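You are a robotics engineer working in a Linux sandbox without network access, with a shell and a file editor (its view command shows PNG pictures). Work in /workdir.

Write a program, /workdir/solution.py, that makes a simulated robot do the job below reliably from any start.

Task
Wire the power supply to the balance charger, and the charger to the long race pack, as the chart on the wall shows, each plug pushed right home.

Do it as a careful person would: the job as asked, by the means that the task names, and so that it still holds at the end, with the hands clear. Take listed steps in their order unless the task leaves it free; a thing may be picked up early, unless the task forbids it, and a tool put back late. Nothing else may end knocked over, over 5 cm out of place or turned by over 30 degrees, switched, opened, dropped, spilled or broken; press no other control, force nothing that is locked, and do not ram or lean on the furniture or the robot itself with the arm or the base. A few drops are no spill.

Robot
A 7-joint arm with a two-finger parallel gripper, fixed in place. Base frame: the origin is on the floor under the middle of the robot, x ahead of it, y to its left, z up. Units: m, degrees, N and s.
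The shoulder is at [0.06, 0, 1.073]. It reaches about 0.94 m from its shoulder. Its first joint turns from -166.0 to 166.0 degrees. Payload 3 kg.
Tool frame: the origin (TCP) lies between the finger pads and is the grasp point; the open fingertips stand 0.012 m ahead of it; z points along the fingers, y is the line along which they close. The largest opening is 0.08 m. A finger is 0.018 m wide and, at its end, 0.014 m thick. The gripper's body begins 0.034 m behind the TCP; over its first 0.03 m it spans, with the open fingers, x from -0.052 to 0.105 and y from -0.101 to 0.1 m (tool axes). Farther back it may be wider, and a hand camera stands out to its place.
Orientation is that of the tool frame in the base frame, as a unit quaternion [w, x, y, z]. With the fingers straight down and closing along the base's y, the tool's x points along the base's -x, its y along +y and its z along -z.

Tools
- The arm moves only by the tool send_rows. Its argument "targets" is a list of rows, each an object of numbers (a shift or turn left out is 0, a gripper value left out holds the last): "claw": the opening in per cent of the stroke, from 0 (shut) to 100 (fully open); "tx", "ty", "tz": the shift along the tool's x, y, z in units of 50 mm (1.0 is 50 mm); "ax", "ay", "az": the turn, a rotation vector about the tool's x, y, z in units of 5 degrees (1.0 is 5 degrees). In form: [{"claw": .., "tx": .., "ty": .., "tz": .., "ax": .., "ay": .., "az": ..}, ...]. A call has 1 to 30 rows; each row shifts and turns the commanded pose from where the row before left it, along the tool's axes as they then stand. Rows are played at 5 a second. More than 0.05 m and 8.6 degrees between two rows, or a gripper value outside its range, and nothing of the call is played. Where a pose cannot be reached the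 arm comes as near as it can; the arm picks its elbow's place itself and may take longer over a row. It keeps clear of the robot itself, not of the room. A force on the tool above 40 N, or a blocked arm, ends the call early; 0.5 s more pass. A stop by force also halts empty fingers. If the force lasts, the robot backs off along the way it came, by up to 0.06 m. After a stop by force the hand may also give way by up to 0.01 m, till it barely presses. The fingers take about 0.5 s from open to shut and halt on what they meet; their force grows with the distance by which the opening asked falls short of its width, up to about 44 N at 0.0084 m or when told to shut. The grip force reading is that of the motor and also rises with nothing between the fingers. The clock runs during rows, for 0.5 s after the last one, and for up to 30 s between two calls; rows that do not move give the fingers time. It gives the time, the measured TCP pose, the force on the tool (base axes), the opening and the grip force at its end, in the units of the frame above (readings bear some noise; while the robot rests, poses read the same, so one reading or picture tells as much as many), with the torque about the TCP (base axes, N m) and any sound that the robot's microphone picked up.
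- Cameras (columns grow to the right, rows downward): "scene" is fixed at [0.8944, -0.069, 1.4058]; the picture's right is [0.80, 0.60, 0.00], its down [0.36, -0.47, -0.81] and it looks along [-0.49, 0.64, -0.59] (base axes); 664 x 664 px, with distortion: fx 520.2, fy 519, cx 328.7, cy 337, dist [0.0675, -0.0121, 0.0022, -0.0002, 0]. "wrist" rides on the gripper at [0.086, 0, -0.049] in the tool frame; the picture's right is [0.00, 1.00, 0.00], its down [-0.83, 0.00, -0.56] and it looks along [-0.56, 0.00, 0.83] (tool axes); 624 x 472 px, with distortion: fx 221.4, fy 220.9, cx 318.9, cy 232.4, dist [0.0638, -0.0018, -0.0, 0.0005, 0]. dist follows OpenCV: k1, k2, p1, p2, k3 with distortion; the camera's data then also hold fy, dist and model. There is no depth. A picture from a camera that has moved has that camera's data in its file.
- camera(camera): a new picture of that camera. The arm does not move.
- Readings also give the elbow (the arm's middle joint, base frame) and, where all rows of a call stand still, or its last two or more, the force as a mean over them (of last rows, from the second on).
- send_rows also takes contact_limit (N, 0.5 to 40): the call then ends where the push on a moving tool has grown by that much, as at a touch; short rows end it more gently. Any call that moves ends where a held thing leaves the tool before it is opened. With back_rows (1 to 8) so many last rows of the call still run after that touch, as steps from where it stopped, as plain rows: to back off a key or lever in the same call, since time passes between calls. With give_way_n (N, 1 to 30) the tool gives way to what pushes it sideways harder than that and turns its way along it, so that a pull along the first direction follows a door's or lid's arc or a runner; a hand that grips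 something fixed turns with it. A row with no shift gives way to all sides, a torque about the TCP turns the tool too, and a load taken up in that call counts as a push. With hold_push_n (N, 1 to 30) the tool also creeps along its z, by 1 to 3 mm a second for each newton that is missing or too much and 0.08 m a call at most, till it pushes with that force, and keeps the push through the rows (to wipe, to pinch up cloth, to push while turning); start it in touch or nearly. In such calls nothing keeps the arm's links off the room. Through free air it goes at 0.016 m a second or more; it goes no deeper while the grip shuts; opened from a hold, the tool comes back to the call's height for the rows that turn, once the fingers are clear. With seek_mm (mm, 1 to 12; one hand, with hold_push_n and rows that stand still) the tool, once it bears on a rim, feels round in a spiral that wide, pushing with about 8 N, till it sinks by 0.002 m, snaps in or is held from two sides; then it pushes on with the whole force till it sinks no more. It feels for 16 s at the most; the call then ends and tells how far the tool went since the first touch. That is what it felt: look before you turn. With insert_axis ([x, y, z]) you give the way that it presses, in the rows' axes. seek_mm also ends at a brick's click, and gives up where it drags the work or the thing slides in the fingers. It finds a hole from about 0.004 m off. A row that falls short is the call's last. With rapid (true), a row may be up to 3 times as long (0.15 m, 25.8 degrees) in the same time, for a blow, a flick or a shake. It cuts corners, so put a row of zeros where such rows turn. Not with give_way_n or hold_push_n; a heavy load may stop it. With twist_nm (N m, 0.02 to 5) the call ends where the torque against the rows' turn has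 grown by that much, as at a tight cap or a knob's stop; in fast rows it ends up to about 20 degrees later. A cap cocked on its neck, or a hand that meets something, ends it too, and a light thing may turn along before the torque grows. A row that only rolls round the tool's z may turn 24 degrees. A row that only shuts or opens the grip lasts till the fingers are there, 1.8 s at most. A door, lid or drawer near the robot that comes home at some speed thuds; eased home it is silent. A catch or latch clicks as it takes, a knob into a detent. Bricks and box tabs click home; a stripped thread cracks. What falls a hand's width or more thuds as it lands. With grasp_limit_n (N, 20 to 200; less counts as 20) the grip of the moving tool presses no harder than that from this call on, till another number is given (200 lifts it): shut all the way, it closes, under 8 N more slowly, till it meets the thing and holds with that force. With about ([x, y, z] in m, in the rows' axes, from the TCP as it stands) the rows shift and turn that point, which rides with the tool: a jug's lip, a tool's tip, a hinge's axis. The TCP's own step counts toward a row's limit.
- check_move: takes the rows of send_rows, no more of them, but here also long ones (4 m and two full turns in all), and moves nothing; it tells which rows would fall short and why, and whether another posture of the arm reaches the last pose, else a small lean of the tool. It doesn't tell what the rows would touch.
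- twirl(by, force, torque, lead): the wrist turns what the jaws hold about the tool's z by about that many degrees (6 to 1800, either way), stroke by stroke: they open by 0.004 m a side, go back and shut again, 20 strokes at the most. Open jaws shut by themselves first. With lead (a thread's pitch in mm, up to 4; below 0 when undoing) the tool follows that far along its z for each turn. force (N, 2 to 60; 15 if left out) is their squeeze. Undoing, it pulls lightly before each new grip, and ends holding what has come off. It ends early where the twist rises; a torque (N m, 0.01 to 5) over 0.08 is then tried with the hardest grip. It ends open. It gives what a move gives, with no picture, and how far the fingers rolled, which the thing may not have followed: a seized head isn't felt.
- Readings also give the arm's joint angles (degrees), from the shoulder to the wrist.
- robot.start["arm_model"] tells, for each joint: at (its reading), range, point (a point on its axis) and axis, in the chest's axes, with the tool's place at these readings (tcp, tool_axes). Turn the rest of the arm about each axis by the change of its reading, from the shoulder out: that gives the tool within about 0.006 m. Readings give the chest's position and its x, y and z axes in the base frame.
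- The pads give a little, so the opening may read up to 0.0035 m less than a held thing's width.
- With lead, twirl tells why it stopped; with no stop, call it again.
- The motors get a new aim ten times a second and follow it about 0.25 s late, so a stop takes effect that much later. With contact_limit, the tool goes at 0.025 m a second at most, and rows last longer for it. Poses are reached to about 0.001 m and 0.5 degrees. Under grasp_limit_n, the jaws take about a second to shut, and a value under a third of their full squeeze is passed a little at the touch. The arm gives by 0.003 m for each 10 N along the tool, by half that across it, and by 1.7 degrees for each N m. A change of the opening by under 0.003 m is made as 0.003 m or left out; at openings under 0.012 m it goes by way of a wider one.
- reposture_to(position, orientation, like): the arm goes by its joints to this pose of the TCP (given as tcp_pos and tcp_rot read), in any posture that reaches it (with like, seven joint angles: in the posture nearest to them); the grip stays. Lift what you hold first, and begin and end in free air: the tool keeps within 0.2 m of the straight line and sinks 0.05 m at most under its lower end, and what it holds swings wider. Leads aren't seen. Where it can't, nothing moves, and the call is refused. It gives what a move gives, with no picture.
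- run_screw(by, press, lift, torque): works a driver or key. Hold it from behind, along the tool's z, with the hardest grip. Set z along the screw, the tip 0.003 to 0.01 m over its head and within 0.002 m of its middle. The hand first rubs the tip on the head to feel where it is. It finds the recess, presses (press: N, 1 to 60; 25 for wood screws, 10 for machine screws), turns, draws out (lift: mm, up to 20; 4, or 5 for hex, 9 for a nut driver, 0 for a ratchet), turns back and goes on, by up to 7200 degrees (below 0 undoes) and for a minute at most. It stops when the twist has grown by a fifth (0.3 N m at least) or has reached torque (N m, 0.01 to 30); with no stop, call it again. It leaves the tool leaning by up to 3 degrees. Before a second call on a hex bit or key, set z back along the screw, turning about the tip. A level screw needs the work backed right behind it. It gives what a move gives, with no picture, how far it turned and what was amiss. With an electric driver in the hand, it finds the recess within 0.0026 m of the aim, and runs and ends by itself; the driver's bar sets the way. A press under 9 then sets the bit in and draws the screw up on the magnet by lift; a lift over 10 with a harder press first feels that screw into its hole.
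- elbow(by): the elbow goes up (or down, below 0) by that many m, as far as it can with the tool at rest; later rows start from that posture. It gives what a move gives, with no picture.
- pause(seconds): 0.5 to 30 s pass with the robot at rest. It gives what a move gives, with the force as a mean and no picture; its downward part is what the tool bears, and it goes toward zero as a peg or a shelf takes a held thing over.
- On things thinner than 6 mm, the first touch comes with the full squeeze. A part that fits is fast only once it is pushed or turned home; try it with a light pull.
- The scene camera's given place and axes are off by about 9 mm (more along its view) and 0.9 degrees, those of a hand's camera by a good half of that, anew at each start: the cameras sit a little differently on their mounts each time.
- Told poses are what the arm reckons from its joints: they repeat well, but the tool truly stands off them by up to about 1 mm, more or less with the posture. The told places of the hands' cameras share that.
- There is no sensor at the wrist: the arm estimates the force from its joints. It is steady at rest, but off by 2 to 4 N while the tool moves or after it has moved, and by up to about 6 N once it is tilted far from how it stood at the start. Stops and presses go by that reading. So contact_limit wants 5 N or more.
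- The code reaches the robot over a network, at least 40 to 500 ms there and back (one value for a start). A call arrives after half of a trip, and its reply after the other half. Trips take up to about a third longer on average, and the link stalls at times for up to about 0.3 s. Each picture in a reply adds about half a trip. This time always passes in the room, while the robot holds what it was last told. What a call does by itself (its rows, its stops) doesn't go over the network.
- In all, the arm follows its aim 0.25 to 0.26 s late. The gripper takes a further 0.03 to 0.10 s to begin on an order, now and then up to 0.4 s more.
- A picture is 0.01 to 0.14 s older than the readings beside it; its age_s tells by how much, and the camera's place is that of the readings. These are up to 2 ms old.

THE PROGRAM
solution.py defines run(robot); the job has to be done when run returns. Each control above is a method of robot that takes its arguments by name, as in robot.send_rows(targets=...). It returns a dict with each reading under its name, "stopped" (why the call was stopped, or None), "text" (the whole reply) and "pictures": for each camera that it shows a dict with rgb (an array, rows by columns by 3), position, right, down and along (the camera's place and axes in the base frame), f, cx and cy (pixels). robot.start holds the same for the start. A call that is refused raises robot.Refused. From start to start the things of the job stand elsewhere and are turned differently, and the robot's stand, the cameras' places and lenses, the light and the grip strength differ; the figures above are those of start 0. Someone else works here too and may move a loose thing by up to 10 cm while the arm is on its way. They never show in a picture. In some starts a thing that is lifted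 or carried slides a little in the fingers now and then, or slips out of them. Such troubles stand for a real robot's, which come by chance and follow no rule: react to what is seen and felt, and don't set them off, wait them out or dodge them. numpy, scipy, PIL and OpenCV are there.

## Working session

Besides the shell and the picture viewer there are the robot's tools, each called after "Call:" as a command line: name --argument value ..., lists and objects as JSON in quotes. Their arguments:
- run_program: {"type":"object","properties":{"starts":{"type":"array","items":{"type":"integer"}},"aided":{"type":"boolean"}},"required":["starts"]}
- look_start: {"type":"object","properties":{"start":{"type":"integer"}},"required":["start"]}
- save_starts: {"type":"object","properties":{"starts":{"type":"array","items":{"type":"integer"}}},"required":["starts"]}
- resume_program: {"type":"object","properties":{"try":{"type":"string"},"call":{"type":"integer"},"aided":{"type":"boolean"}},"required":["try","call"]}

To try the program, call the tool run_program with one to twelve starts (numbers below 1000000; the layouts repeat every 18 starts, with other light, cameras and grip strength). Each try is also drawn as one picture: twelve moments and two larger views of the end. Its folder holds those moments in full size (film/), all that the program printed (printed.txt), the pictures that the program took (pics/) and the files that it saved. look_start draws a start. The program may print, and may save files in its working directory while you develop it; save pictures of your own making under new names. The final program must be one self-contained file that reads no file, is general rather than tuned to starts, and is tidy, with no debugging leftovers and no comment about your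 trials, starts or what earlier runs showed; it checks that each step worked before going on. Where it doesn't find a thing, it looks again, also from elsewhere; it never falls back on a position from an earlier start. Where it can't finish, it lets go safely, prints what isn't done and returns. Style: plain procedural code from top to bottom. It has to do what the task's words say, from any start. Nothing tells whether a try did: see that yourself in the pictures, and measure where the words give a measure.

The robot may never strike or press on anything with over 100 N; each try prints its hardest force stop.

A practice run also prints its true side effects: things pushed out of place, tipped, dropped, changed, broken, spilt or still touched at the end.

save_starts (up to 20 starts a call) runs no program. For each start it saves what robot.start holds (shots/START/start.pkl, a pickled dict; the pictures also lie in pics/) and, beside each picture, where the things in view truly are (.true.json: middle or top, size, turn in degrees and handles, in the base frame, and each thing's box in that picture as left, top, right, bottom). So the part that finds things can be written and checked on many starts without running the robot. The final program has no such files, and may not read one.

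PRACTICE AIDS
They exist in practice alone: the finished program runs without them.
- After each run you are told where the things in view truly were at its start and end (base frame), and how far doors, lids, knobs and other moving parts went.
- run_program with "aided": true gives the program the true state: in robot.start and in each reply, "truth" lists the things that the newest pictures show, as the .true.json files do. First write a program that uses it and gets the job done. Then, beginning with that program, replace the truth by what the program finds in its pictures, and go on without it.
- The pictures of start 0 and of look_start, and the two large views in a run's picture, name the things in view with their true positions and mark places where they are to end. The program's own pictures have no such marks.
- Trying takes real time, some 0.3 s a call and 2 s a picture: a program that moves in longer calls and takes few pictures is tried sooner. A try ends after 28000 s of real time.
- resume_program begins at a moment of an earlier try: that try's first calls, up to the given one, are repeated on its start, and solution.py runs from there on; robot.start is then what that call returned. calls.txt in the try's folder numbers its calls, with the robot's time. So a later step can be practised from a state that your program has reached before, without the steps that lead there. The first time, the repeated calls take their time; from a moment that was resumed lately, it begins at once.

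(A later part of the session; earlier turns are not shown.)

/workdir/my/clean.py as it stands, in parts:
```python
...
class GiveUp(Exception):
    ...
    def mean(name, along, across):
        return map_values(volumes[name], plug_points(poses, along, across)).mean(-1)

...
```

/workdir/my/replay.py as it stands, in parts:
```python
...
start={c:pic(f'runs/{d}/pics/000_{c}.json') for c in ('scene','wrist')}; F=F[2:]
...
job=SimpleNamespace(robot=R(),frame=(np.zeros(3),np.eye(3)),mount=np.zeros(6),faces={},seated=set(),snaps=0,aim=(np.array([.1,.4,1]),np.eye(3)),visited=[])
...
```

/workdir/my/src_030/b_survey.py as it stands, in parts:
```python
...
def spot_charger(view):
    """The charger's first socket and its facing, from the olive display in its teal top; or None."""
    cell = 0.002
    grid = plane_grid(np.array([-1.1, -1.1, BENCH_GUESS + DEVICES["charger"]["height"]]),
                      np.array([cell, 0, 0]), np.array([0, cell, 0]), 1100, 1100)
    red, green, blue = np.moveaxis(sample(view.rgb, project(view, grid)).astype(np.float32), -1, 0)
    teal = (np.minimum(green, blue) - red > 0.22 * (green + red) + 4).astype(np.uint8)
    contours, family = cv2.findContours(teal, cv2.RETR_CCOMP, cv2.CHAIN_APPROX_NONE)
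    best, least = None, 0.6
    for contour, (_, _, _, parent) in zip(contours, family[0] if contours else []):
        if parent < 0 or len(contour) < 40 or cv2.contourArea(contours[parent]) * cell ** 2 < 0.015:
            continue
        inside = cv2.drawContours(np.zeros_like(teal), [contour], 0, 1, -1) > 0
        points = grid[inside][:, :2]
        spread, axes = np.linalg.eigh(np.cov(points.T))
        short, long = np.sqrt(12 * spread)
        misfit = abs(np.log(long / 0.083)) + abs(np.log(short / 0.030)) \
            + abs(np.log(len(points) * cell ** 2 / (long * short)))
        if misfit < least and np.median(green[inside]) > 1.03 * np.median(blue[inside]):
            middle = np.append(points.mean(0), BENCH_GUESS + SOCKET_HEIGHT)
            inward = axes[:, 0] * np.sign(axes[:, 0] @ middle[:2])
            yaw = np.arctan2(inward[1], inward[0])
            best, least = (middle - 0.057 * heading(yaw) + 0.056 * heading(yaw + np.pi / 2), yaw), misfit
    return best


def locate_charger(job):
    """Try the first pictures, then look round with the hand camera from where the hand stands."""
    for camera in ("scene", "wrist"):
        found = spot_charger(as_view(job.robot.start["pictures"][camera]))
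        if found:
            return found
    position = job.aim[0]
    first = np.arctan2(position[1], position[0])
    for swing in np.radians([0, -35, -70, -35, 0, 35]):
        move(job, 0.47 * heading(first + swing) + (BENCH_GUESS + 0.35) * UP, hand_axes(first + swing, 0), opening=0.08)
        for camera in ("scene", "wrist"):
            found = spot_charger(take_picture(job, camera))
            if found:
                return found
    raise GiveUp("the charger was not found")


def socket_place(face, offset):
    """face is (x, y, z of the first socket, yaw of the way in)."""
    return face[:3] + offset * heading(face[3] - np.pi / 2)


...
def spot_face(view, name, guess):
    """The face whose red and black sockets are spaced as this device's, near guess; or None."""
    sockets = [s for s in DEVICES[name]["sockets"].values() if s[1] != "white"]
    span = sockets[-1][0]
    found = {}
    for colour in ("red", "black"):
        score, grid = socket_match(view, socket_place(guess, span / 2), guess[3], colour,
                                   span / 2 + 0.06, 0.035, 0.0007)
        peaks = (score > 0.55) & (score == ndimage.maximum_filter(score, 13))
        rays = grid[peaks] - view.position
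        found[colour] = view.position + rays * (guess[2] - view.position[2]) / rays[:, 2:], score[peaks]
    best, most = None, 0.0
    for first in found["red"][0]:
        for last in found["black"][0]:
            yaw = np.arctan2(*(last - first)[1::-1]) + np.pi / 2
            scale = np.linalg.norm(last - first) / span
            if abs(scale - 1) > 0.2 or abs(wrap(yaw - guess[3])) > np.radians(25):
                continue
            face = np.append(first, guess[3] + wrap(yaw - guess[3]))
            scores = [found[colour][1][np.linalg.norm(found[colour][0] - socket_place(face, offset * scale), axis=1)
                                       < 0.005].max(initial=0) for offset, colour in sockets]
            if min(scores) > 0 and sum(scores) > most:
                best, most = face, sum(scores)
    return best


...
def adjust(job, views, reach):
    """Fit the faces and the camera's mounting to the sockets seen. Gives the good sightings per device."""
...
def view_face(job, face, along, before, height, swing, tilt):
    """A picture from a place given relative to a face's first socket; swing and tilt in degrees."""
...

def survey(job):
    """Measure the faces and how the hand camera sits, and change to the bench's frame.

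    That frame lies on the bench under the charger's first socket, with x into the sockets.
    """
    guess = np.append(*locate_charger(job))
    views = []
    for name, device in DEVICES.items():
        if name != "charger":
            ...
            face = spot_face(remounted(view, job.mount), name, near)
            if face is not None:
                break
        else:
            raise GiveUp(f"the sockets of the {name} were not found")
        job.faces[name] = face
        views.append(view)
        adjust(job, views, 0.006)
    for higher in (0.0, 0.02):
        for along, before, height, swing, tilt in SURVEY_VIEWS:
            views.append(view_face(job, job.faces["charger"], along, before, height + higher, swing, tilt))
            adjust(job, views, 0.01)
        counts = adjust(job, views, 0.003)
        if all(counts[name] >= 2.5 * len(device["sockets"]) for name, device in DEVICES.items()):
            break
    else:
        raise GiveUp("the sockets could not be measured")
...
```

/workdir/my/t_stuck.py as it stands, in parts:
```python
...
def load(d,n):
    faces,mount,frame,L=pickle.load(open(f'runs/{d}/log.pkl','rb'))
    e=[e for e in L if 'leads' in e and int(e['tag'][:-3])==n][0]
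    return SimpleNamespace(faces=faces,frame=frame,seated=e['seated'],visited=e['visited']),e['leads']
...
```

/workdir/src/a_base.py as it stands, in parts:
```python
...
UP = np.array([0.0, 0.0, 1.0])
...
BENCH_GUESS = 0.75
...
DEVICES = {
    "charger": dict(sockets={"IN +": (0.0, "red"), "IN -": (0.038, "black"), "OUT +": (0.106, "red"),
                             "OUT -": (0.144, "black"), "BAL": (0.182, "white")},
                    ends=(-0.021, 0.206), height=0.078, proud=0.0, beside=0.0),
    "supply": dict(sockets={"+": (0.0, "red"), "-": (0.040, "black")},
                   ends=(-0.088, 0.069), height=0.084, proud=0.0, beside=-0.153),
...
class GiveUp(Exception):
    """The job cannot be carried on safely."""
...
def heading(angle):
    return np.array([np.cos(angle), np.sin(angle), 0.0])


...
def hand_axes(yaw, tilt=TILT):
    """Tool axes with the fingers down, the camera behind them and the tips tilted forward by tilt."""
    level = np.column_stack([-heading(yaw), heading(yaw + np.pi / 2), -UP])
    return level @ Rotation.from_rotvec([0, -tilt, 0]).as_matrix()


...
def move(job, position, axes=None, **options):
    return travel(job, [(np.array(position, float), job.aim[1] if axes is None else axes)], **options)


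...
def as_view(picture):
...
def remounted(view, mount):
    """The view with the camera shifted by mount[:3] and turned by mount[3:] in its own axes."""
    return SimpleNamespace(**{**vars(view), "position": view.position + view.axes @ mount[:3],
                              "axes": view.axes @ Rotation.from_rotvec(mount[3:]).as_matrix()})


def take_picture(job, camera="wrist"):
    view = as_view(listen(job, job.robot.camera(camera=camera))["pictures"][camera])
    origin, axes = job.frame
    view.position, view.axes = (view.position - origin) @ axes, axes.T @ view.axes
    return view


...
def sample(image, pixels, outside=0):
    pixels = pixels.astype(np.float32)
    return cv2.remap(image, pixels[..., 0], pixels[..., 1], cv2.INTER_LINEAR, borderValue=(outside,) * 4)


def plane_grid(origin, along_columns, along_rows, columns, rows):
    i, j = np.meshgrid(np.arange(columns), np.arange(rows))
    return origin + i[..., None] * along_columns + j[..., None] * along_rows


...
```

View /workdir/my/z.png

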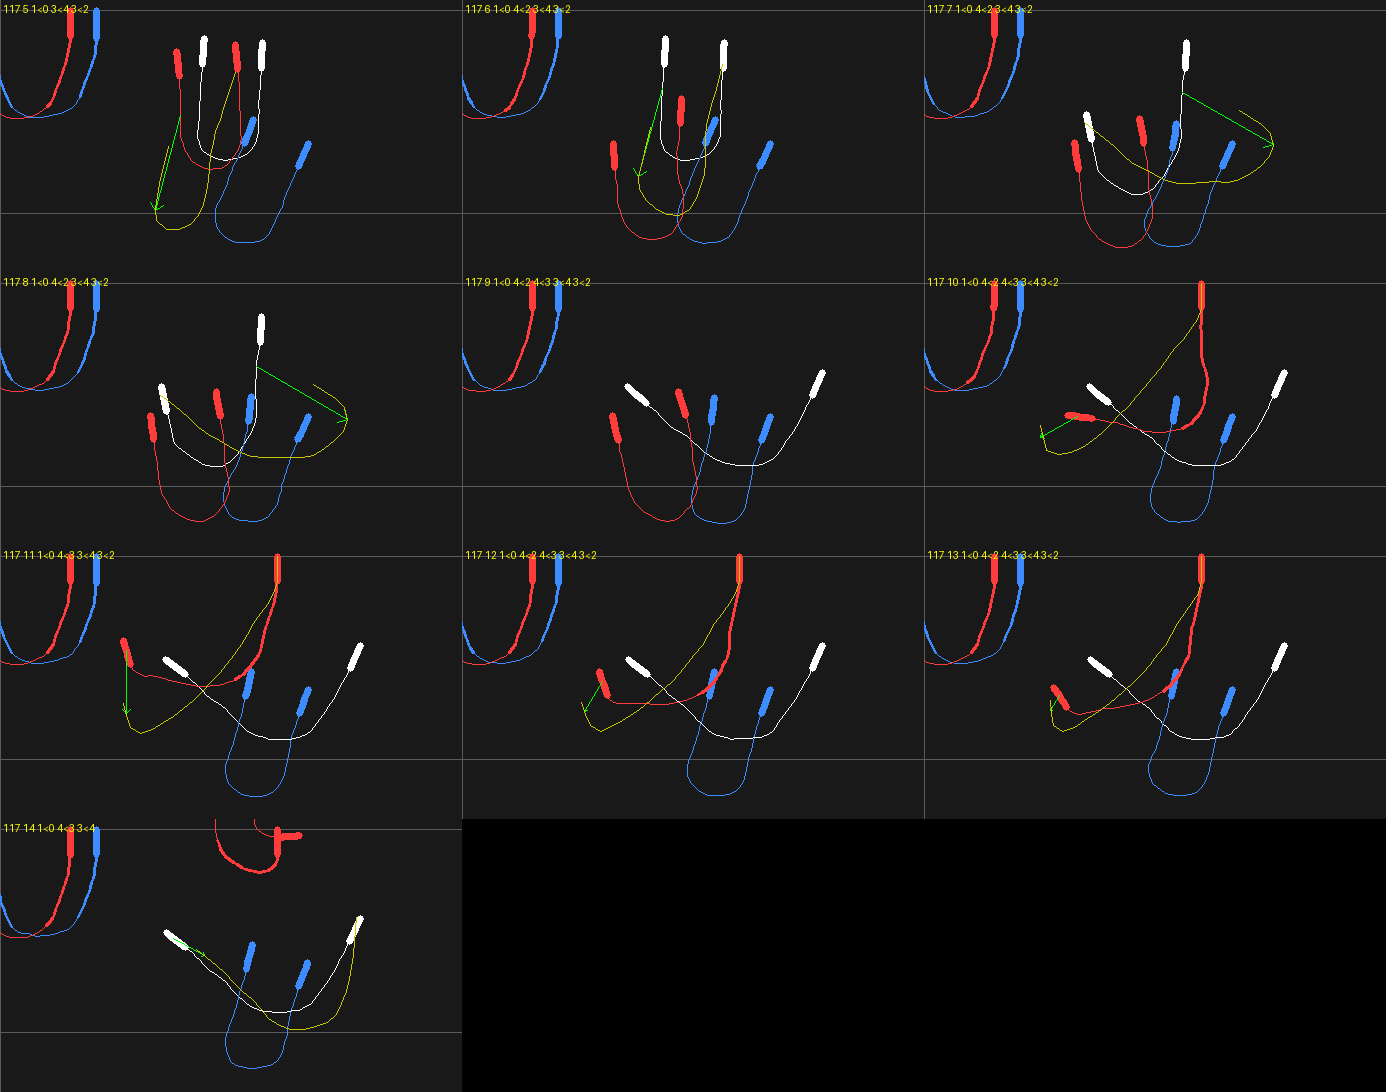

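Call:
save_starts --starts '[1000,1001,1002,1003,1004,1005,1006,1007,1008,1009,1010,1011,1012,1013,1014,1015,1016,1017,1018,1019]'

```text
shots/1000: start.pkl, pics/000_scene.true.json, pics/000_wrist.true.json
shots/1001: start.pkl, pics/000_scene.true.json, pics/000_wrist.true.json
shots/1002: start.pkl, pics/000_scene.true.json, pics/000_wrist.true.json
shots/1003: start.pkl, pics/000_scene.true.json, pics/000_wrist.true.json
shots/1004: start.pkl, pics/000_scene.true.json, pics/000_wrist.true.json
shots/1005: start.pkl, pics/000_scene.true.json, pics/000_wrist.true.json
shots/1006: start.pkl, pics/000_scene.true.json, pics/000_wrist.true.json
shots/1007: start.pkl, pics/000_scene.true.json, pics/000_wrist.true.json
shots/1008: start.pkl, pics/000_scene.true.json, pics/000_wrist.true.json
shots/1009: start.pkl, pics/000_scene.true.json, pics/000_wrist.true.json
shots/1010: start.pkl, pics/000_scene.true.json, pics/000_wrist.true.json
shots/1011: start.pkl, pics/000_scene.true.json, pics/000_wrist.true.json
shots/1012: start.pkl, pics/000_scene.true.json, pics/000_wrist.true.json
shots/1013: start.pkl, pics/000_scene.true.json, pics/000_wrist.true.json
shots/1014: start.pkl, pics/000_scene.true.json, pics/000_wrist.true.json
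shots/1015: start.pkl, pics/000_scene.true.json, pics/000_wrist.true.json
shots/1016: start.pkl, pics/000_scene.true.json, pics/000_wrist.true.json
shots/1017: start.pkl, pics/000_scene.true.json, pics/000_wrist.true.json
shots/1018: start.pkl, pics/000_scene.true.json, pics/000_wrist.true.json
shots/1019: start.pkl, pics/000_scene.true.json, pics/000_wrist.true.json
```

Call:
save_starts --starts '[1020,1021,1022,1023,1024,1025,1026,1027,1028,1029,1030,1031,1032,1033,1034,1035,1036,1037,1038,1039]'

```text
shots/1020: start.pkl, pics/000_scene.true.json, pics/000_wrist.true.json
shots/1021: start.pkl, pics/000_scene.true.json, pics/000_wrist.true.json
shots/1022: start.pkl, pics/000_scene.true.json, pics/000_wrist.true.json
shots/1023: start.pkl, pics/000_scene.true.json, pics/000_wrist.true.json
shots/1024: start.pkl, pics/000_scene.true.json, pics/000_wrist.true.json
shots/1025: start.pkl, pics/000_scene.true.json, pics/000_wrist.true.json
shots/1026: start.pkl, pics/000_scene.true.json, pics/000_wrist.true.json
shots/1027: start.pkl, pics/000_scene.true.json, pics/000_wrist.true.json
shots/1028: start.pkl, pics/000_scene.true.json, pics/000_wrist.true.json
shots/1029: start.pkl, pics/000_scene.true.json, pics/000_wrist.true.json
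shots/1030: start.pkl, pics/000_scene.true.json, pics/000_wrist.true.json
shots/1031: start.pkl, pics/000_scene.true.json, pics/000_wrist.true.json
shots/1032: start.pkl, pics/000_scene.true.json, pics/000_wrist.true.json
shots/1033: start.pkl, pics/000_scene.true.json, pics/000_wrist.true.json
shots/1034: start.pkl, pics/000_scene.true.json, pics/000_wrist.true.json
shots/1035: start.pkl, pics/000_scene.true.json, pics/000_wrist.true.json
shots/1036: start.pkl, pics/000_scene.true.json, pics/000_wrist.true.json
shots/1037: start.pkl, pics/000_scene.true.json, pics/000_wrist.true.json
shots/1038: start.pkl, pics/000_scene.true.json, pics/000_wrist.true.json
shots/1039: start.pkl, pics/000_scene.true.json, pics/000_wrist.true.json
```

```bash
cd /workdir; ls shots/0 shots/0/pics; python3 -c "
import json,glob
for f in glob.glob('shots/0/**/*scene*.true.json',recursive=True):
    d=json.load(open(f)); print(type(d)); 
    for t in (d if isinstance(d,list) else d.get('things',d)): 
        if 'charger' in str(t) : print(t)
"; grep -h '^survey' runs/*/dev.txt | head -3
```

```text
shots/0:
pics
start.pkl

shots/0/pics:
000_scene.json
000_scene.png
000_scene.true.json
000_wrist.json
000_wrist.png
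000_wrist.true.json
<class 'dict'>
survey [0.3797 0.6645 0.7494] 45.03 1,1,12 ['0,0,42,0', '0,153,42,-0', '0,-297,42,-0']
survey [0.3442 0.6314 0.7493] 44.93 -1,-4,-3 ['0,0,42,0', '-0,153,42,0', '0,-297,42,0']
survey [0.31   0.5937 0.7495] 44.91 4,-2,12 ['0,0,42,0', '-0,153,42,0', '-0,-297,42,0']
```

```bash
cd /workdir; head -c 1800 shots/0/pics/000_scene.true.json; echo; for d in runs/03[12]_* runs/02[6-9]_*; do [ -f $d/dev.txt ] && echo $d $(grep -h '^survey' $d/dev.txt | cut -c1-50); done | head -60
```

```text
{"time_s": 0.0, "things": [{"name": "red charging lead", "centre": [0.129, 0.648, 0.753], "corners": [[0.08, 0.622, 0.752], [0.122, 0.592, 0.752], [0.208, 0.685, 0.755], [0.141, 0.735, 0.755]], "top_z": 0.755, "box": [225, 288, 287, 315]}, {"name": "red lead plug", "centre": [0.158, 0.759, 0.755], "size": [0.012, 0.011, 0.045], "yaw": -37.0, "tilt": 90, "foot_top_z": [0.75, 0.761], "box": [279, 284, 301, 291]}, {"name": "red lead plug", "centre": [0.226, 0.708, 0.755], "size": [0.012, 0.011, 0.045], "yaw": -37.0, "tilt": 90, "foot_top_z": [0.75, 0.761], "box": [286, 302, 310, 308]}, {"name": "black charging lead", "centre": [0.187, 0.458, 0.751], "corners": [[0.164, 0.408, 0.748], [0.274, 0.456, 0.755], [0.235, 0.531, 0.755], [0.129, 0.465, 0.75]], "top_z": 0.755, "box": [179, 337, 249, 367]}, {"name": "black lead plug", "centre": [0.261, 0.544, 0.755], "size": [0.012, 0.011, 0.045], "yaw": -62.0, "tilt": 90, "foot_top_z": [0.75, 0.761], "box": [248, 339, 274, 346]}, {"name": "black lead plug", "centre": [0.3, 0.47, 0.755], "size": [0.012, 0.011, 0.045], "yaw": -62.0, "tilt": 90, "foot_top_z": [0.75, 0.761], "box": [236, 363, 263, 371]}, {"name": "red charging lead", "centre": [0.358, 0.414, 0.753], "corners": [[0.322, 0.373, 0.752], [0.371, 0.359, 0.752], [0.419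, 0.476, 0.755], [0.339, 0.5, 0.755]], "top_z": 0.755, "box": [221, 367, 300, 418]}, {"name": "red lead plug", "centre": [0.347, 0.528, 0.755], "size": [0.012, 0.011, 0.045], "yaw": -16.0, "tilt": 90, "foot_top_z": [0.75, 0.761], "box": [275, 358, 298, 369]}, {"name": "red lead plug", "centre": [0.428, 0.505, 0.755], "size": [0.012, 0.011, 0.045], "yaw": -16.0, "tilt": 90, "foot_top_z": [0.75, 0.761], "box": [299, 379, 323, 392]}, {"name": "white charging lead", "centre": [0.505, 0.354, 0.753], "corners": [[0.49
runs/031_start103
runs/032_start112
runs/032_start114 survey [0.2734 0.7009 0.7494] 44.9 4,-1,-2 ['0,0,4
runs/032_start117 survey [0.413 0.5613 0.7494] 45.08 -4,4,-3 ['0,0,
runs/032_start119 survey [0.3465 0.6304 0.7496] 44.88 -4,0,3 ['0,0,4
runs/032_start120 survey [0.3442 0.6302 0.7496] 44.95 1,3,1 ['0,0,42
runs/032_start121 survey [0.3094 0.5964 0.7499] 44.88 -2,5,-5 ['0,0,
runs/032_start127 survey [0.2733 0.632 0.7493] 44.91 -0,-2,-0 ['0,0
runs/032_start130 survey [0.5905 0.3014 0.7496] 0.0 2,6,4 ['0,0,42,0
runs/032_start139 survey [0.3102 0.5961 0.75 ] 44.91 2,5,-1 ['0,0,4
runs/032_start157 survey [0.3087 0.5965 0.7499] 44.96 -2,4,-1 ['0,0,
runs/026_start36 survey [0.3795 0.6673 0.7492] 45.02 5,1,-0 ['0,0,4
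runs/026_start38 survey [0.3806 0.5958 0.7497] 44.8 1,3,-4 ['0,0,42
runs/026_start39 survey [0.4144 0.6307 0.7498] 44.98 4,-0,-4 ['0,0,
runs/026_start40 survey [0.5909 0.3025 0.7497] -0.04 2,-4,-5 ['0,0,
runs/026_start41 survey [0.3823 0.5961 0.7503] 44.85 -2,1,-10 ['0,0
runs/026_start43 survey [0.4161 0.6321 0.7496] 45.02 -0,-4,-0 ['0,0
runs/026_start45 survey [0.4149 0.559 0.7495] 44.94 -1,-2,-13 ['0,
runs/026_start47 survey [0.3463 0.6313 0.7498] 44.89 6,-0,-18 ['0,0
runs/026_start48 survey [0.3458 0.6317 0.7497] 44.98 -6,3,-6 ['0,0,
runs/026_start49 survey [0.3099 0.5944 0.7493] 44.99 1,-3,7 ['0,0,4
runs/026_start50 survey [0.3092 0.6652 0.7497] 44.9 1,-3,-4 ['0,0,4
runs/026_start51 survey [0.2736 0.632 0.7505] 44.95 1,2,-1 ['0,0,4
runs/027_start54 survey [0.3783 0.6665 0.7504] 45.09 -0,4,-2 ['0,0,
runs/027_start58 survey [0.5906 0.3033 0.7488] -0.02 -2,-6,3 ['0,0,
runs/027_start61 survey [0.4166 0.6305 0.7487] 44.92 -3,-0,-4 ['0,0
runs/027_start64 survey [0.3088 0.6652 0.7492] 44.95 -4,0,-11 ['0,0
runs/027_start66 survey [0.3463 0.6305 0.7492] 44.88 -1,-0,-3 ['0,0
runs/027_start69 survey [0.276 0.6296 0.7493] 44.85 -2,-4,4 ['0,0,
runs/028_start58 survey [0.5906 0.3032 0.749 ] -0.0 -2,-6,2 ['0,0,4
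runs/028_start61 survey [0.4167 0.6306 0.7486] 44.9 -3,-0,-4 ['0,0,
runs/028_start69 survey [0.276 0.6296 0.7493] 44.84 -2,-4,4 ['0,0,
runs/028_start73 survey [0.2731 0.6303 0.7498] 45.07 -9,1,-0 ['0,0,
runs/028_start74 survey [0.3806 0.5944 0.7497] 44.94 3,5,-5 ['0,0,4
runs/028_start77 survey [0.3807 0.5967 0.7494] 44.92 -2,3,-4 ['0,0,
runs/028_start78 survey [0.2761 0.7001 0.7496] 44.89 -1,-4,-15 ['0,
runs/028_start82 survey [0.3093 0.6678 0.7494] 45.02 -5,0,10 ['0,0,
runs/029_start58
```

```bash
cd /workdir; cat > my/t_spot2.py <<'EOF'
import pickle,time,glob,re,json
exec(open('src/a_base.py').read()+open('src/b_survey.py').read())
T={}
for f in glob.glob('runs/*/dev.txt'):
    m=re.match(r'survey \[(.*?)\] (\S+)',open(f).readline())
    if m: T.setdefault(int(re.search(r'start(\d+)',f)[1])%18,[]).append([*map(float,m[1].split()),float(m[2])])
T={k:np.median(v,0) for k,v in T.items()}
E={'scene':[],'wrist':[]}
for i in sorted(int(d[6:]) for d in glob.glob('shots/*')):
    d=pickle.load(open(f'shots/{i}/start.pkl','rb')); o=[]; t=T[i%18]; a=np.radians(t[3])
    for c in E:
        f=spot_charger(as_view(d['pictures'][c]))
        e=f and [round(1000*(f[0]-t[:3])@heading(a)),round(1000*(f[0]-t[:3])@heading(a+np.pi/2)),round(np.degrees(f[1]-a))]
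        o.append(e); e and E[c].append(e)
    print(i,o,end=' | ')
for c in E: e=np.array(E[c]); print('\n',c,len(e),e.mean(0).round(1),e.std(0).round(1),e.min(0),e.max(0))
EOF
python3 my/t_spot2.py
```

```text
0 [[-4, -6, 0], None] | 1 [[-11, 2, 1], None] | 2 [[9, 20, 0], None] | 3 [[-11, 28, 0], None] | 4 [[-11, -17, 1], None] | 5 [[9, 26, 0], [-2, 7, 0]] | 6 [[-10, -1, 1], None] | 7 [[-30, -13, 1], None] | Traceback (most recent call last):
  File "/workdir/my/t_spot2.py", line 10, in <module>
    d=pickle.load(open(f'shots/{i}/start.pkl','rb')); o=[]; t=T[i%18]; a=np.radians(t[3])
                                                              ~^^^^^^
KeyError: 8
```

```bash
cd /workdir; python3 - <<'EOF'
import json
d=json.load(open('shots/8/pics/000_scene.true.json'))
print([ (t['name'],t['centre'],t.get('yaw')) for t in d['things'] if 'lead' not in t['name']])
EOF
sed -i 's/^for i in sorted(\(.*\)):$/for i in sorted(k for k in (\1) if k%18 in T):/' my/t_spot2.py; python3 my/t_spot2.py
```

```text
[]
0 [[-4, -6, 0], None] | 1 [[-11, 2, 1], None] | 2 [[9, 20, 0], None] | 3 [[-11, 28, 0], None] | 4 [[-11, -17, 1], None] | 5 [[9, 26, 0], [-2, 7, 0]] | 6 [[-10, -1, 1], None] | 7 [[-30, -13, 1], None] | 9 [[8, 3, 0], None] | 10 [[10, -20, 1], None] | 11 [[-11, -9, -1], None] | 12 [[10, -3, 0], [10, -1, 0]] | 13 [[-8, 6, 0], None] | 14 [[-2, 9, 0], None] | 15 [[21, 2, 0], None] | 16 [[-14, 2, 0], None] | 17 [[-13, -17, 0], None] | 1000 [[16, 3, 0], [4, 0, 1]] | 1001 [[12, -9, 1], [-265, -636, 8]] | 1002 [[4, 3, 0], [2, 14, 0]] | 1003 [None, [13, 0, 0]] | 1004 [[18, -2, 0], [3, 10, 1]] | 1005 [[14, 15, -1], [15, 6, 0]] | 1006 [[45, -9, 0], None] | 1007 [[8, 23, 0], None] | 1008 [[18, 5, -1], None] | 1009 [[5, 23, 0], None] | 1010 [[4, 8, 0], [10, -1, 1]] | 1011 [[0, -4,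 0], None] | 1012 [[15, -9, 0], None] | 1013 [[31, 3, 0], None] | 1014 [[10, -21, 1], None] | 1015 [[-9, -17, 1], None] | 1017 [[5, 9, 0], None] | 1018 [[10, 19, -1], None] | 1019 [[18, -15, 1], None] | 1020 [[-1, -2, 0], None] | 1021 [[6, 6, 0], [-2, 5, -1]] | 1022 [[-22, 14, 0], [2, 8, -1]] | 1023 [[-8, 19, 0], [6, 4, 0]] | 1024 [[10, -15, 0], [4, -5, 0]] | 1025 [[11, 1, -1], None] | 1026 [[-1, -3, 0], None] | 1027 [[-10, 19, -1], None] | 1028 [[-11, -9, 1], None] | 1029 [[18, 10, 0], None] | 1030 [[-9, 4, 1], None] | 1031 [[0, 4, 1], [-2, 1, 0]] | 1032 [[20, -1, -1], None] | 1033 [[-5, -34, 0], [14, 9, -1]] | 1035 [[5, -9, 1], None] | 1036 [[5, 12, 0], [0, 0, 0]] | 1037 [[-5, 2, 1], [19, 6, -1]] | 1038 [[15, 0, 0], None] | 1039 [[24, -24, 1], [8, -5, 0]] | 
 scene 54 [3.9 0.6 0.1] [13.6 13.4  0.6] [-30 -34  -1] [45 28  1]

 wrist 18 [ -8.9 -32.1   0.4] [ 62.4 146.6   1.9] [-265 -636   -1] [19 14  8]
```

```bash
cd /workdir; ls -d runs/* | sed 's/.*start//' | awk '{c[$1%18]++} END{for(i=0;i<18;i++) printf "%d:%d ",i,c[i]}'; python3 - <<'EOF'
import cv2,numpy as np
a=cv2.imread('shots/1001/pics/000_wrist.png'); b=cv2.imread('shots/1003/pics/000_scene.png')
o=np.zeros((max(a.shape[0],b.shape[0]),a.shape[1]+b.shape[1],3),np.uint8); o[:a.shape[0],:a.shape[1]]=a; o[:b.shape[0],a.shape[1]:]=b
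cv2.imwrite('my/z.png',o)
EOF
```

```text
0:9 1:5 2:2 3:1 4:21 5:3 6:3 7:8 8:1 9:2 10:4 11:7 12:4 13:13 14:2 15:9 16:2 17:2 
```

View /workdir/my/z.png

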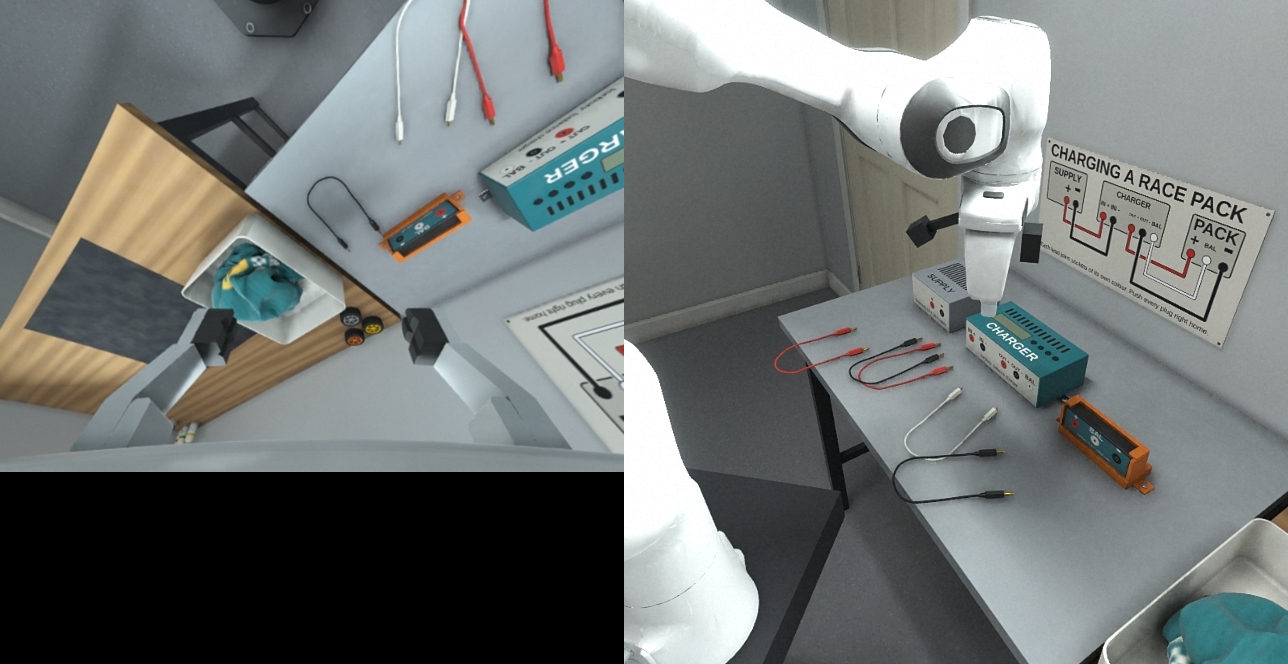

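```bash
cd /workdir; cp -r src my/src_032; python3 - <<'EOF'
import re
s=open('src/b_survey.py').read()
s=s.replace('''    """The charger's first socket and its facing, from the olive display in its teal top; or None."""''','''    """The charger's face, from the olive display in its teal top; or None."""''')
s=s.replace('''            best, least = (middle - 0.057 * heading(yaw) + 0.056 * heading(yaw + np.pi / 2), yaw), misfit
    return best
''','''            face = np.append(middle - 0.057 * heading(yaw) + 0.056 * heading(yaw + np.pi / 2), yaw)
            top = plane_grid(socket_place(face, -0.015), 0.005 * heading(yaw - np.pi / 2), 0.005 * heading(yaw), 44, 22)
            cover = sample(teal, (top - grid[0, 0])[..., :2] / cell).mean()
            DBG.append(round(cover,2))
            if cover > 0.0:
                best, least = face, misfit
    return best
''')
open('my/b_try.py','w').write(s)
EOF
cat > my/t_spot3.py <<'EOF'
import pickle,time,glob,re,json
exec(open('src/a_base.py').read()+open('my/b_try.py').read())
for c in ('scene','wrist'):
  for i in sorted(int(d[6:]) for d in glob.glob('shots/*')):
    d=pickle.load(open(f'shots/{i}/start.pkl','rb')); DBG=[]
    spot_charger(as_view(d['pictures'][c]))
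    if DBG: print(i,*DBG,end=' | ')
  print()
EOF
python3 my/t_spot3.py
```

```text
0 0.73 | 1 0.63 | 2 0.77 | 3 0.77 | 4 0.7 | 5 0.77 | 6 0.73 | 7 0.75 | 8 0.72 | 9 0.74 | 10 0.69 | 11 0.72 | 12 0.76 | 13 0.77 | 14 0.73 | 15 0.74 | 16 0.78 | 17 0.74 | 1000 0.7 | 1001 0.73 | 1002 0.75 | 1004 0.7 | 1005 0.73 | 1006 0.73 | 1007 0.72 | 1008 0.64 | 1009 0.74 | 1010 0.75 | 1011 0.77 | 1012 0.76 | 1013 0.68 | 1014 0.75 | 1015 0.76 | 1016 0.75 | 1017 0.69 | 1018 0.73 | 1019 0.76 | 1020 0.74 | 1021 0.72 | 1022 0.78 | 1023 0.76 | 1024 0.74 | 1025 0.74 | 1026 0.8 | 1027 0.76 | 1028 0.78 | 1029 0.76 | 1030 0.71 | 1031 0.76 | 1032 0.76 | 1033 0.7 | 1034 0.73 | 1035 0.73 | 1036 0.76 | 1037 0.69 | 1038 0.75 | 1039 0.73 | 
5 0.73 | 12 0.71 | 1000 0.72 | 1001 0.4 | 1002 0.72 | 1003 0.68 | 1004 0.63 | 1005 0.71 | 1010 0.72 | 1021 0.63 | 1022 0.68 | 1023 0.73 | 1024 0.74 | 1031 0.74 | 1033 0.68 | 1036 0.72 | 1037 0.68 | 1039 0.72 | 
```

```bash
cd /workdir; python3 - <<'EOF'
s=open('src/b_survey.py').read()
s=s.replace('''    """The charger's first socket and its facing, from the olive display in its teal top; or None."""''','''    """Roughly the charger's face, from the olive display in its teal top; or None."""''')
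s=s.replace('''            best, least = (middle - 0.057 * heading(yaw) + 0.056 * heading(yaw + np.pi / 2), yaw), misfit
    return best
''','''            face = np.append(middle - 0.057 * heading(yaw) + 0.056 * heading(yaw + np.pi / 2), yaw)
            top = plane_grid(socket_place(face, -0.015), 0.005 * heading(yaw - np.pi / 2), 0.005 * heading(yaw), 44, 22)
            if sample(teal, (top - grid[0, 0]) / cell).mean() > 0.53:
                best, least = face, misfit
    return best
''')
a=s.index('def locate_charger'); b=s.index('def socket_place')
s=s[:a]+'''def pictures_of_room(job):
    """The first pictures, and then, one by one, new ones for which the hand swings round from where it stood."""
    first = np.arctan2(job.aim[0][1], job.aim[0][0])
    for camera in ("scene", "wrist"):
        yield as_view(job.robot.start["pictures"][camera])
    for swing in np.radians([0, -35, -70, -35, 0, 35]):
        move(job, 0.47 * heading(first + swing) + (BENCH_GUESS + 0.35) * UP, hand_axes(first + swing, 0), opening=0.08)
        for camera in ("scene", "wrist"):
            yield take_picture(job, camera)


'''+s[b:]
s=s.replace('''    """The face whose red and black sockets are spaced as this device's, near guess; or None."""''','''    """The score and place of the face near guess whose red and black sockets are spaced as this device's."""''')
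s=s.replace('''                best, most = face, sum(scores)
    return best
''','''                best, most = face, sum(scores)
    return most, best
''')
a=s.index('def survey'); b=s.index('    for higher in (0.0, 0.02):')
s=s[:a]+'''def find_face(job, views, name, guess):
    """Look for this device's face near guess, from several places if need be. False if it isn't found."""
    middle = max(offset for offset, _ in DEVICES[name]["sockets"].values()) / 2
    for shift, before, height in ((0, 0.13, 0.15), (0, 0.17, 0.18), (-0.04, 0.15, 0.16), (0.04, 0.15, 0.16)):
        near = np.append(socket_place(guess, shift), guess[3])
        view = view_face(job, near, middle, before, height, 0, 15)
        _, face = max((spot_face(remounted(view, job.mount), name, near + np.append(depth * heading(near[3]), 0))
                       for depth in (0, -0.02, 0.02, -0.04, 0.04)), key=lambda found: found[0])
        if face is not None:
            job.faces[name] = face
            views.append(view)
            adjust(job, views, 0.006)
            return True
    return False


def survey(job):
    """Measure the faces and how the hand camera sits, and change to the bench's frame.

    That frame lies on the bench under the charger's first socket, with x into the sockets.
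    """
    views = []
    if not any(guess is not None and find_face(job, views, "charger", guess)
               for guess in map(spot_charger, pictures_of_room(job))):
        raise GiveUp("the charger was not found")
    for name in ("supply", "pack"):
        first = job.faces["charger"]
        if not find_face(job, views, name, np.append(socket_place(first, DEVICES[name]["beside"]), first[3])):
            raise GiveUp(f"the {name} was not found")
'''+s[b:]
open('src/b_survey.py','w').write(s)
s=open('src/a_base.py').read()
s=s.replace('height=0.078, proud=0.0, beside=0.0),','height=0.078, proud=0.0),')
open('src/a_base.py','w').write(s)
EOF
cat my/replay.py | head -30; cat runs/032_start112/pics/002_wrist.json
```

```text
# rebuild log.pkl (maps only) of a clean run from its pictures; usage: replay.py RUN "{mapno: socket seated before it}"
exec(open('my/lg.py').read()+open('src/c_map.py').read()+open('src/d_plan.py').read())
import os
d=sys.argv[1]; SE=eval(sys.argv[2]) if len(sys.argv)>2 else {}
def pic(f):
    p=json.load(open(f)); p['rgb']=cv2.imread(f[:-4]+'png')[...,::-1].copy(); return p
F=sorted(glob.glob(f'runs/{d}/pics/*.json'),key=lambda f:(int(os.path.basename(f).split('_')[0]),f))
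start={c:pic(f'runs/{d}/pics/000_{c}.json') for c in ('scene','wrist')}; F=F[2:]
class R:
    start=dict(pictures=start)
    def camera(s,camera):
        f=F.pop(0); assert camera in f,f; return dict(text='',pictures={camera:pic(f)})
travel=lambda *a,**k:True
job=SimpleNamespace(robot=R(),frame=(np.zeros(3),np.eye(3)),mount=np.zeros(6),faces={},seated=set(),snaps=0,aim=(np.array([.1,.4,1]),np.eye(3)),visited=[])
survey(job); print('survey',job.frame[0],job.mount)
CAM=np.column_stack([(0,1,0),(-0.83,0,-0.56),(-0.56,0,0.83)]); CAM=CAM/np.linalg.norm(CAM,axis=0)
V=[]
for f in F:
    p=json.load(open(f)); p['rgb']=0; v=as_view(p); o,A=job.frame; v.position,v.axes=(v.position-o)@A,A.T@v.axes; v.f=f
    T=v.axes@CAM.T; v.tool=(v.position-T@(0.086,0,-0.049),T); v.tilt=np.degrees(np.arcsin(T[0,2])); v.yaw=np.degrees(np.arctan2(-T[1,0],-T[0,0])); V.append(v)
L=[]; grp=[]; n=0
for v in V:
    if v.position[2]>0.17 and abs(v.tilt+15)<2 and abs(v.yaw)<3:
        grp.append(v)
        if len(grp)==9:
            n+=1; job.seated=set(SE.get(n,job.seated)); vs=[]
            for g in grp:
                w=remounted(g,job.mount); w.rgb=pic(g.f)['rgb']; w.hidden=hand_mask(w,g.tool,0.012); vs.append(w)
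            vol=build_map(job,vs); leads=[l for c in COLOURS for l in find_leads(job,vol,c)]
            for l in leads: l.under={o.link for o in leads if o is not l and lies_under(vol,l,o)}
{"position": [0.4946, 0.1952, 0.8991], "right": [-0.0258, 0.9996, -0.0015], "down": [0.6526, 0.018, 0.7575], "along": [0.7573, 0.0185, -0.6529], "f": 221.4, "cx": 318.9, "cy": 232.4, "fy": 220.9, "dist": [0.0638, -0.0018, -0.0, 0.0005, 0], "model": "radial", "age_s": 0.021}
```

```bash
cd /workdir; cat > my/t_face.py <<'EOF'
import pickle,time,glob,re,json,os
exec(open('src/a_base.py').read()+open('src/b_survey.py').read())
T={}
for f in glob.glob('runs/*/dev.txt'):
    m=re.match(r'survey \[(.*?)\] (\S+)',open(f).readline())
    if m: T.setdefault(int(re.search(r'start(\d+)',f)[1])%18,[]).append([*map(float,m[1].split()),float(m[2])])
T={k:np.median(v,0) for k,v in T.items()}
def pic(f):
    p=json.load(open(f)); p['rgb']=cv2.imread(f[:-4]+'png')[...,::-1].copy(); return as_view(p)
rng=np.random.default_rng(0); bad=0; n=0; t0=time.time(); E=[]
for d in sorted(glob.glob('runs/03[02]_*')+glob.glob('runs/02[678]_*')):
    k=int(d.split('start')[1])%18
    if k not in T: continue
    t=T[k]; a=np.radians(t[3]); F=sorted(glob.glob(d+'/pics/*wrist.json'))[1:5 if '112' in d else 2]
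    for f in F:
        v=pic(f)
        for dx,dy in ((0.032,0),(0.05,0.03),(-0.045,-0.03),(0,0)):
            near=np.append(t[:3]+0.042*UP+dx*heading(a)+dy*heading(a+np.pi/2),a+rng.normal()*0.015)
            sc,face=max((spot_face(v,'charger',near+np.append(depth*heading(near[3]),0)) for depth in (0,-.02,.02,-.04,.04)),key=lambda f:f[0]); n+=1
            if face is None: print('none',f,dx,dy); continue
            e=np.r_[(face[:3]-t[:3])@heading(a)*1000,(face[:3]-t[:3])@heading(a+np.pi/2)*1000,np.degrees(face[3]-a),sc]; E.append(e)
            if abs(e[:2]).max()>20: print('off',f,dx,dy,e.round(1))
print(n,np.min(E,0).round(1),np.max(E,0).round(1),(time.time()-t0)/n)
EOF
python3 my/t_face.py
```

```text
196 [-13.9 -13.5  -1.4   3. ] [10.  15.1  1.3  3.9] 0.11953010364454619
```

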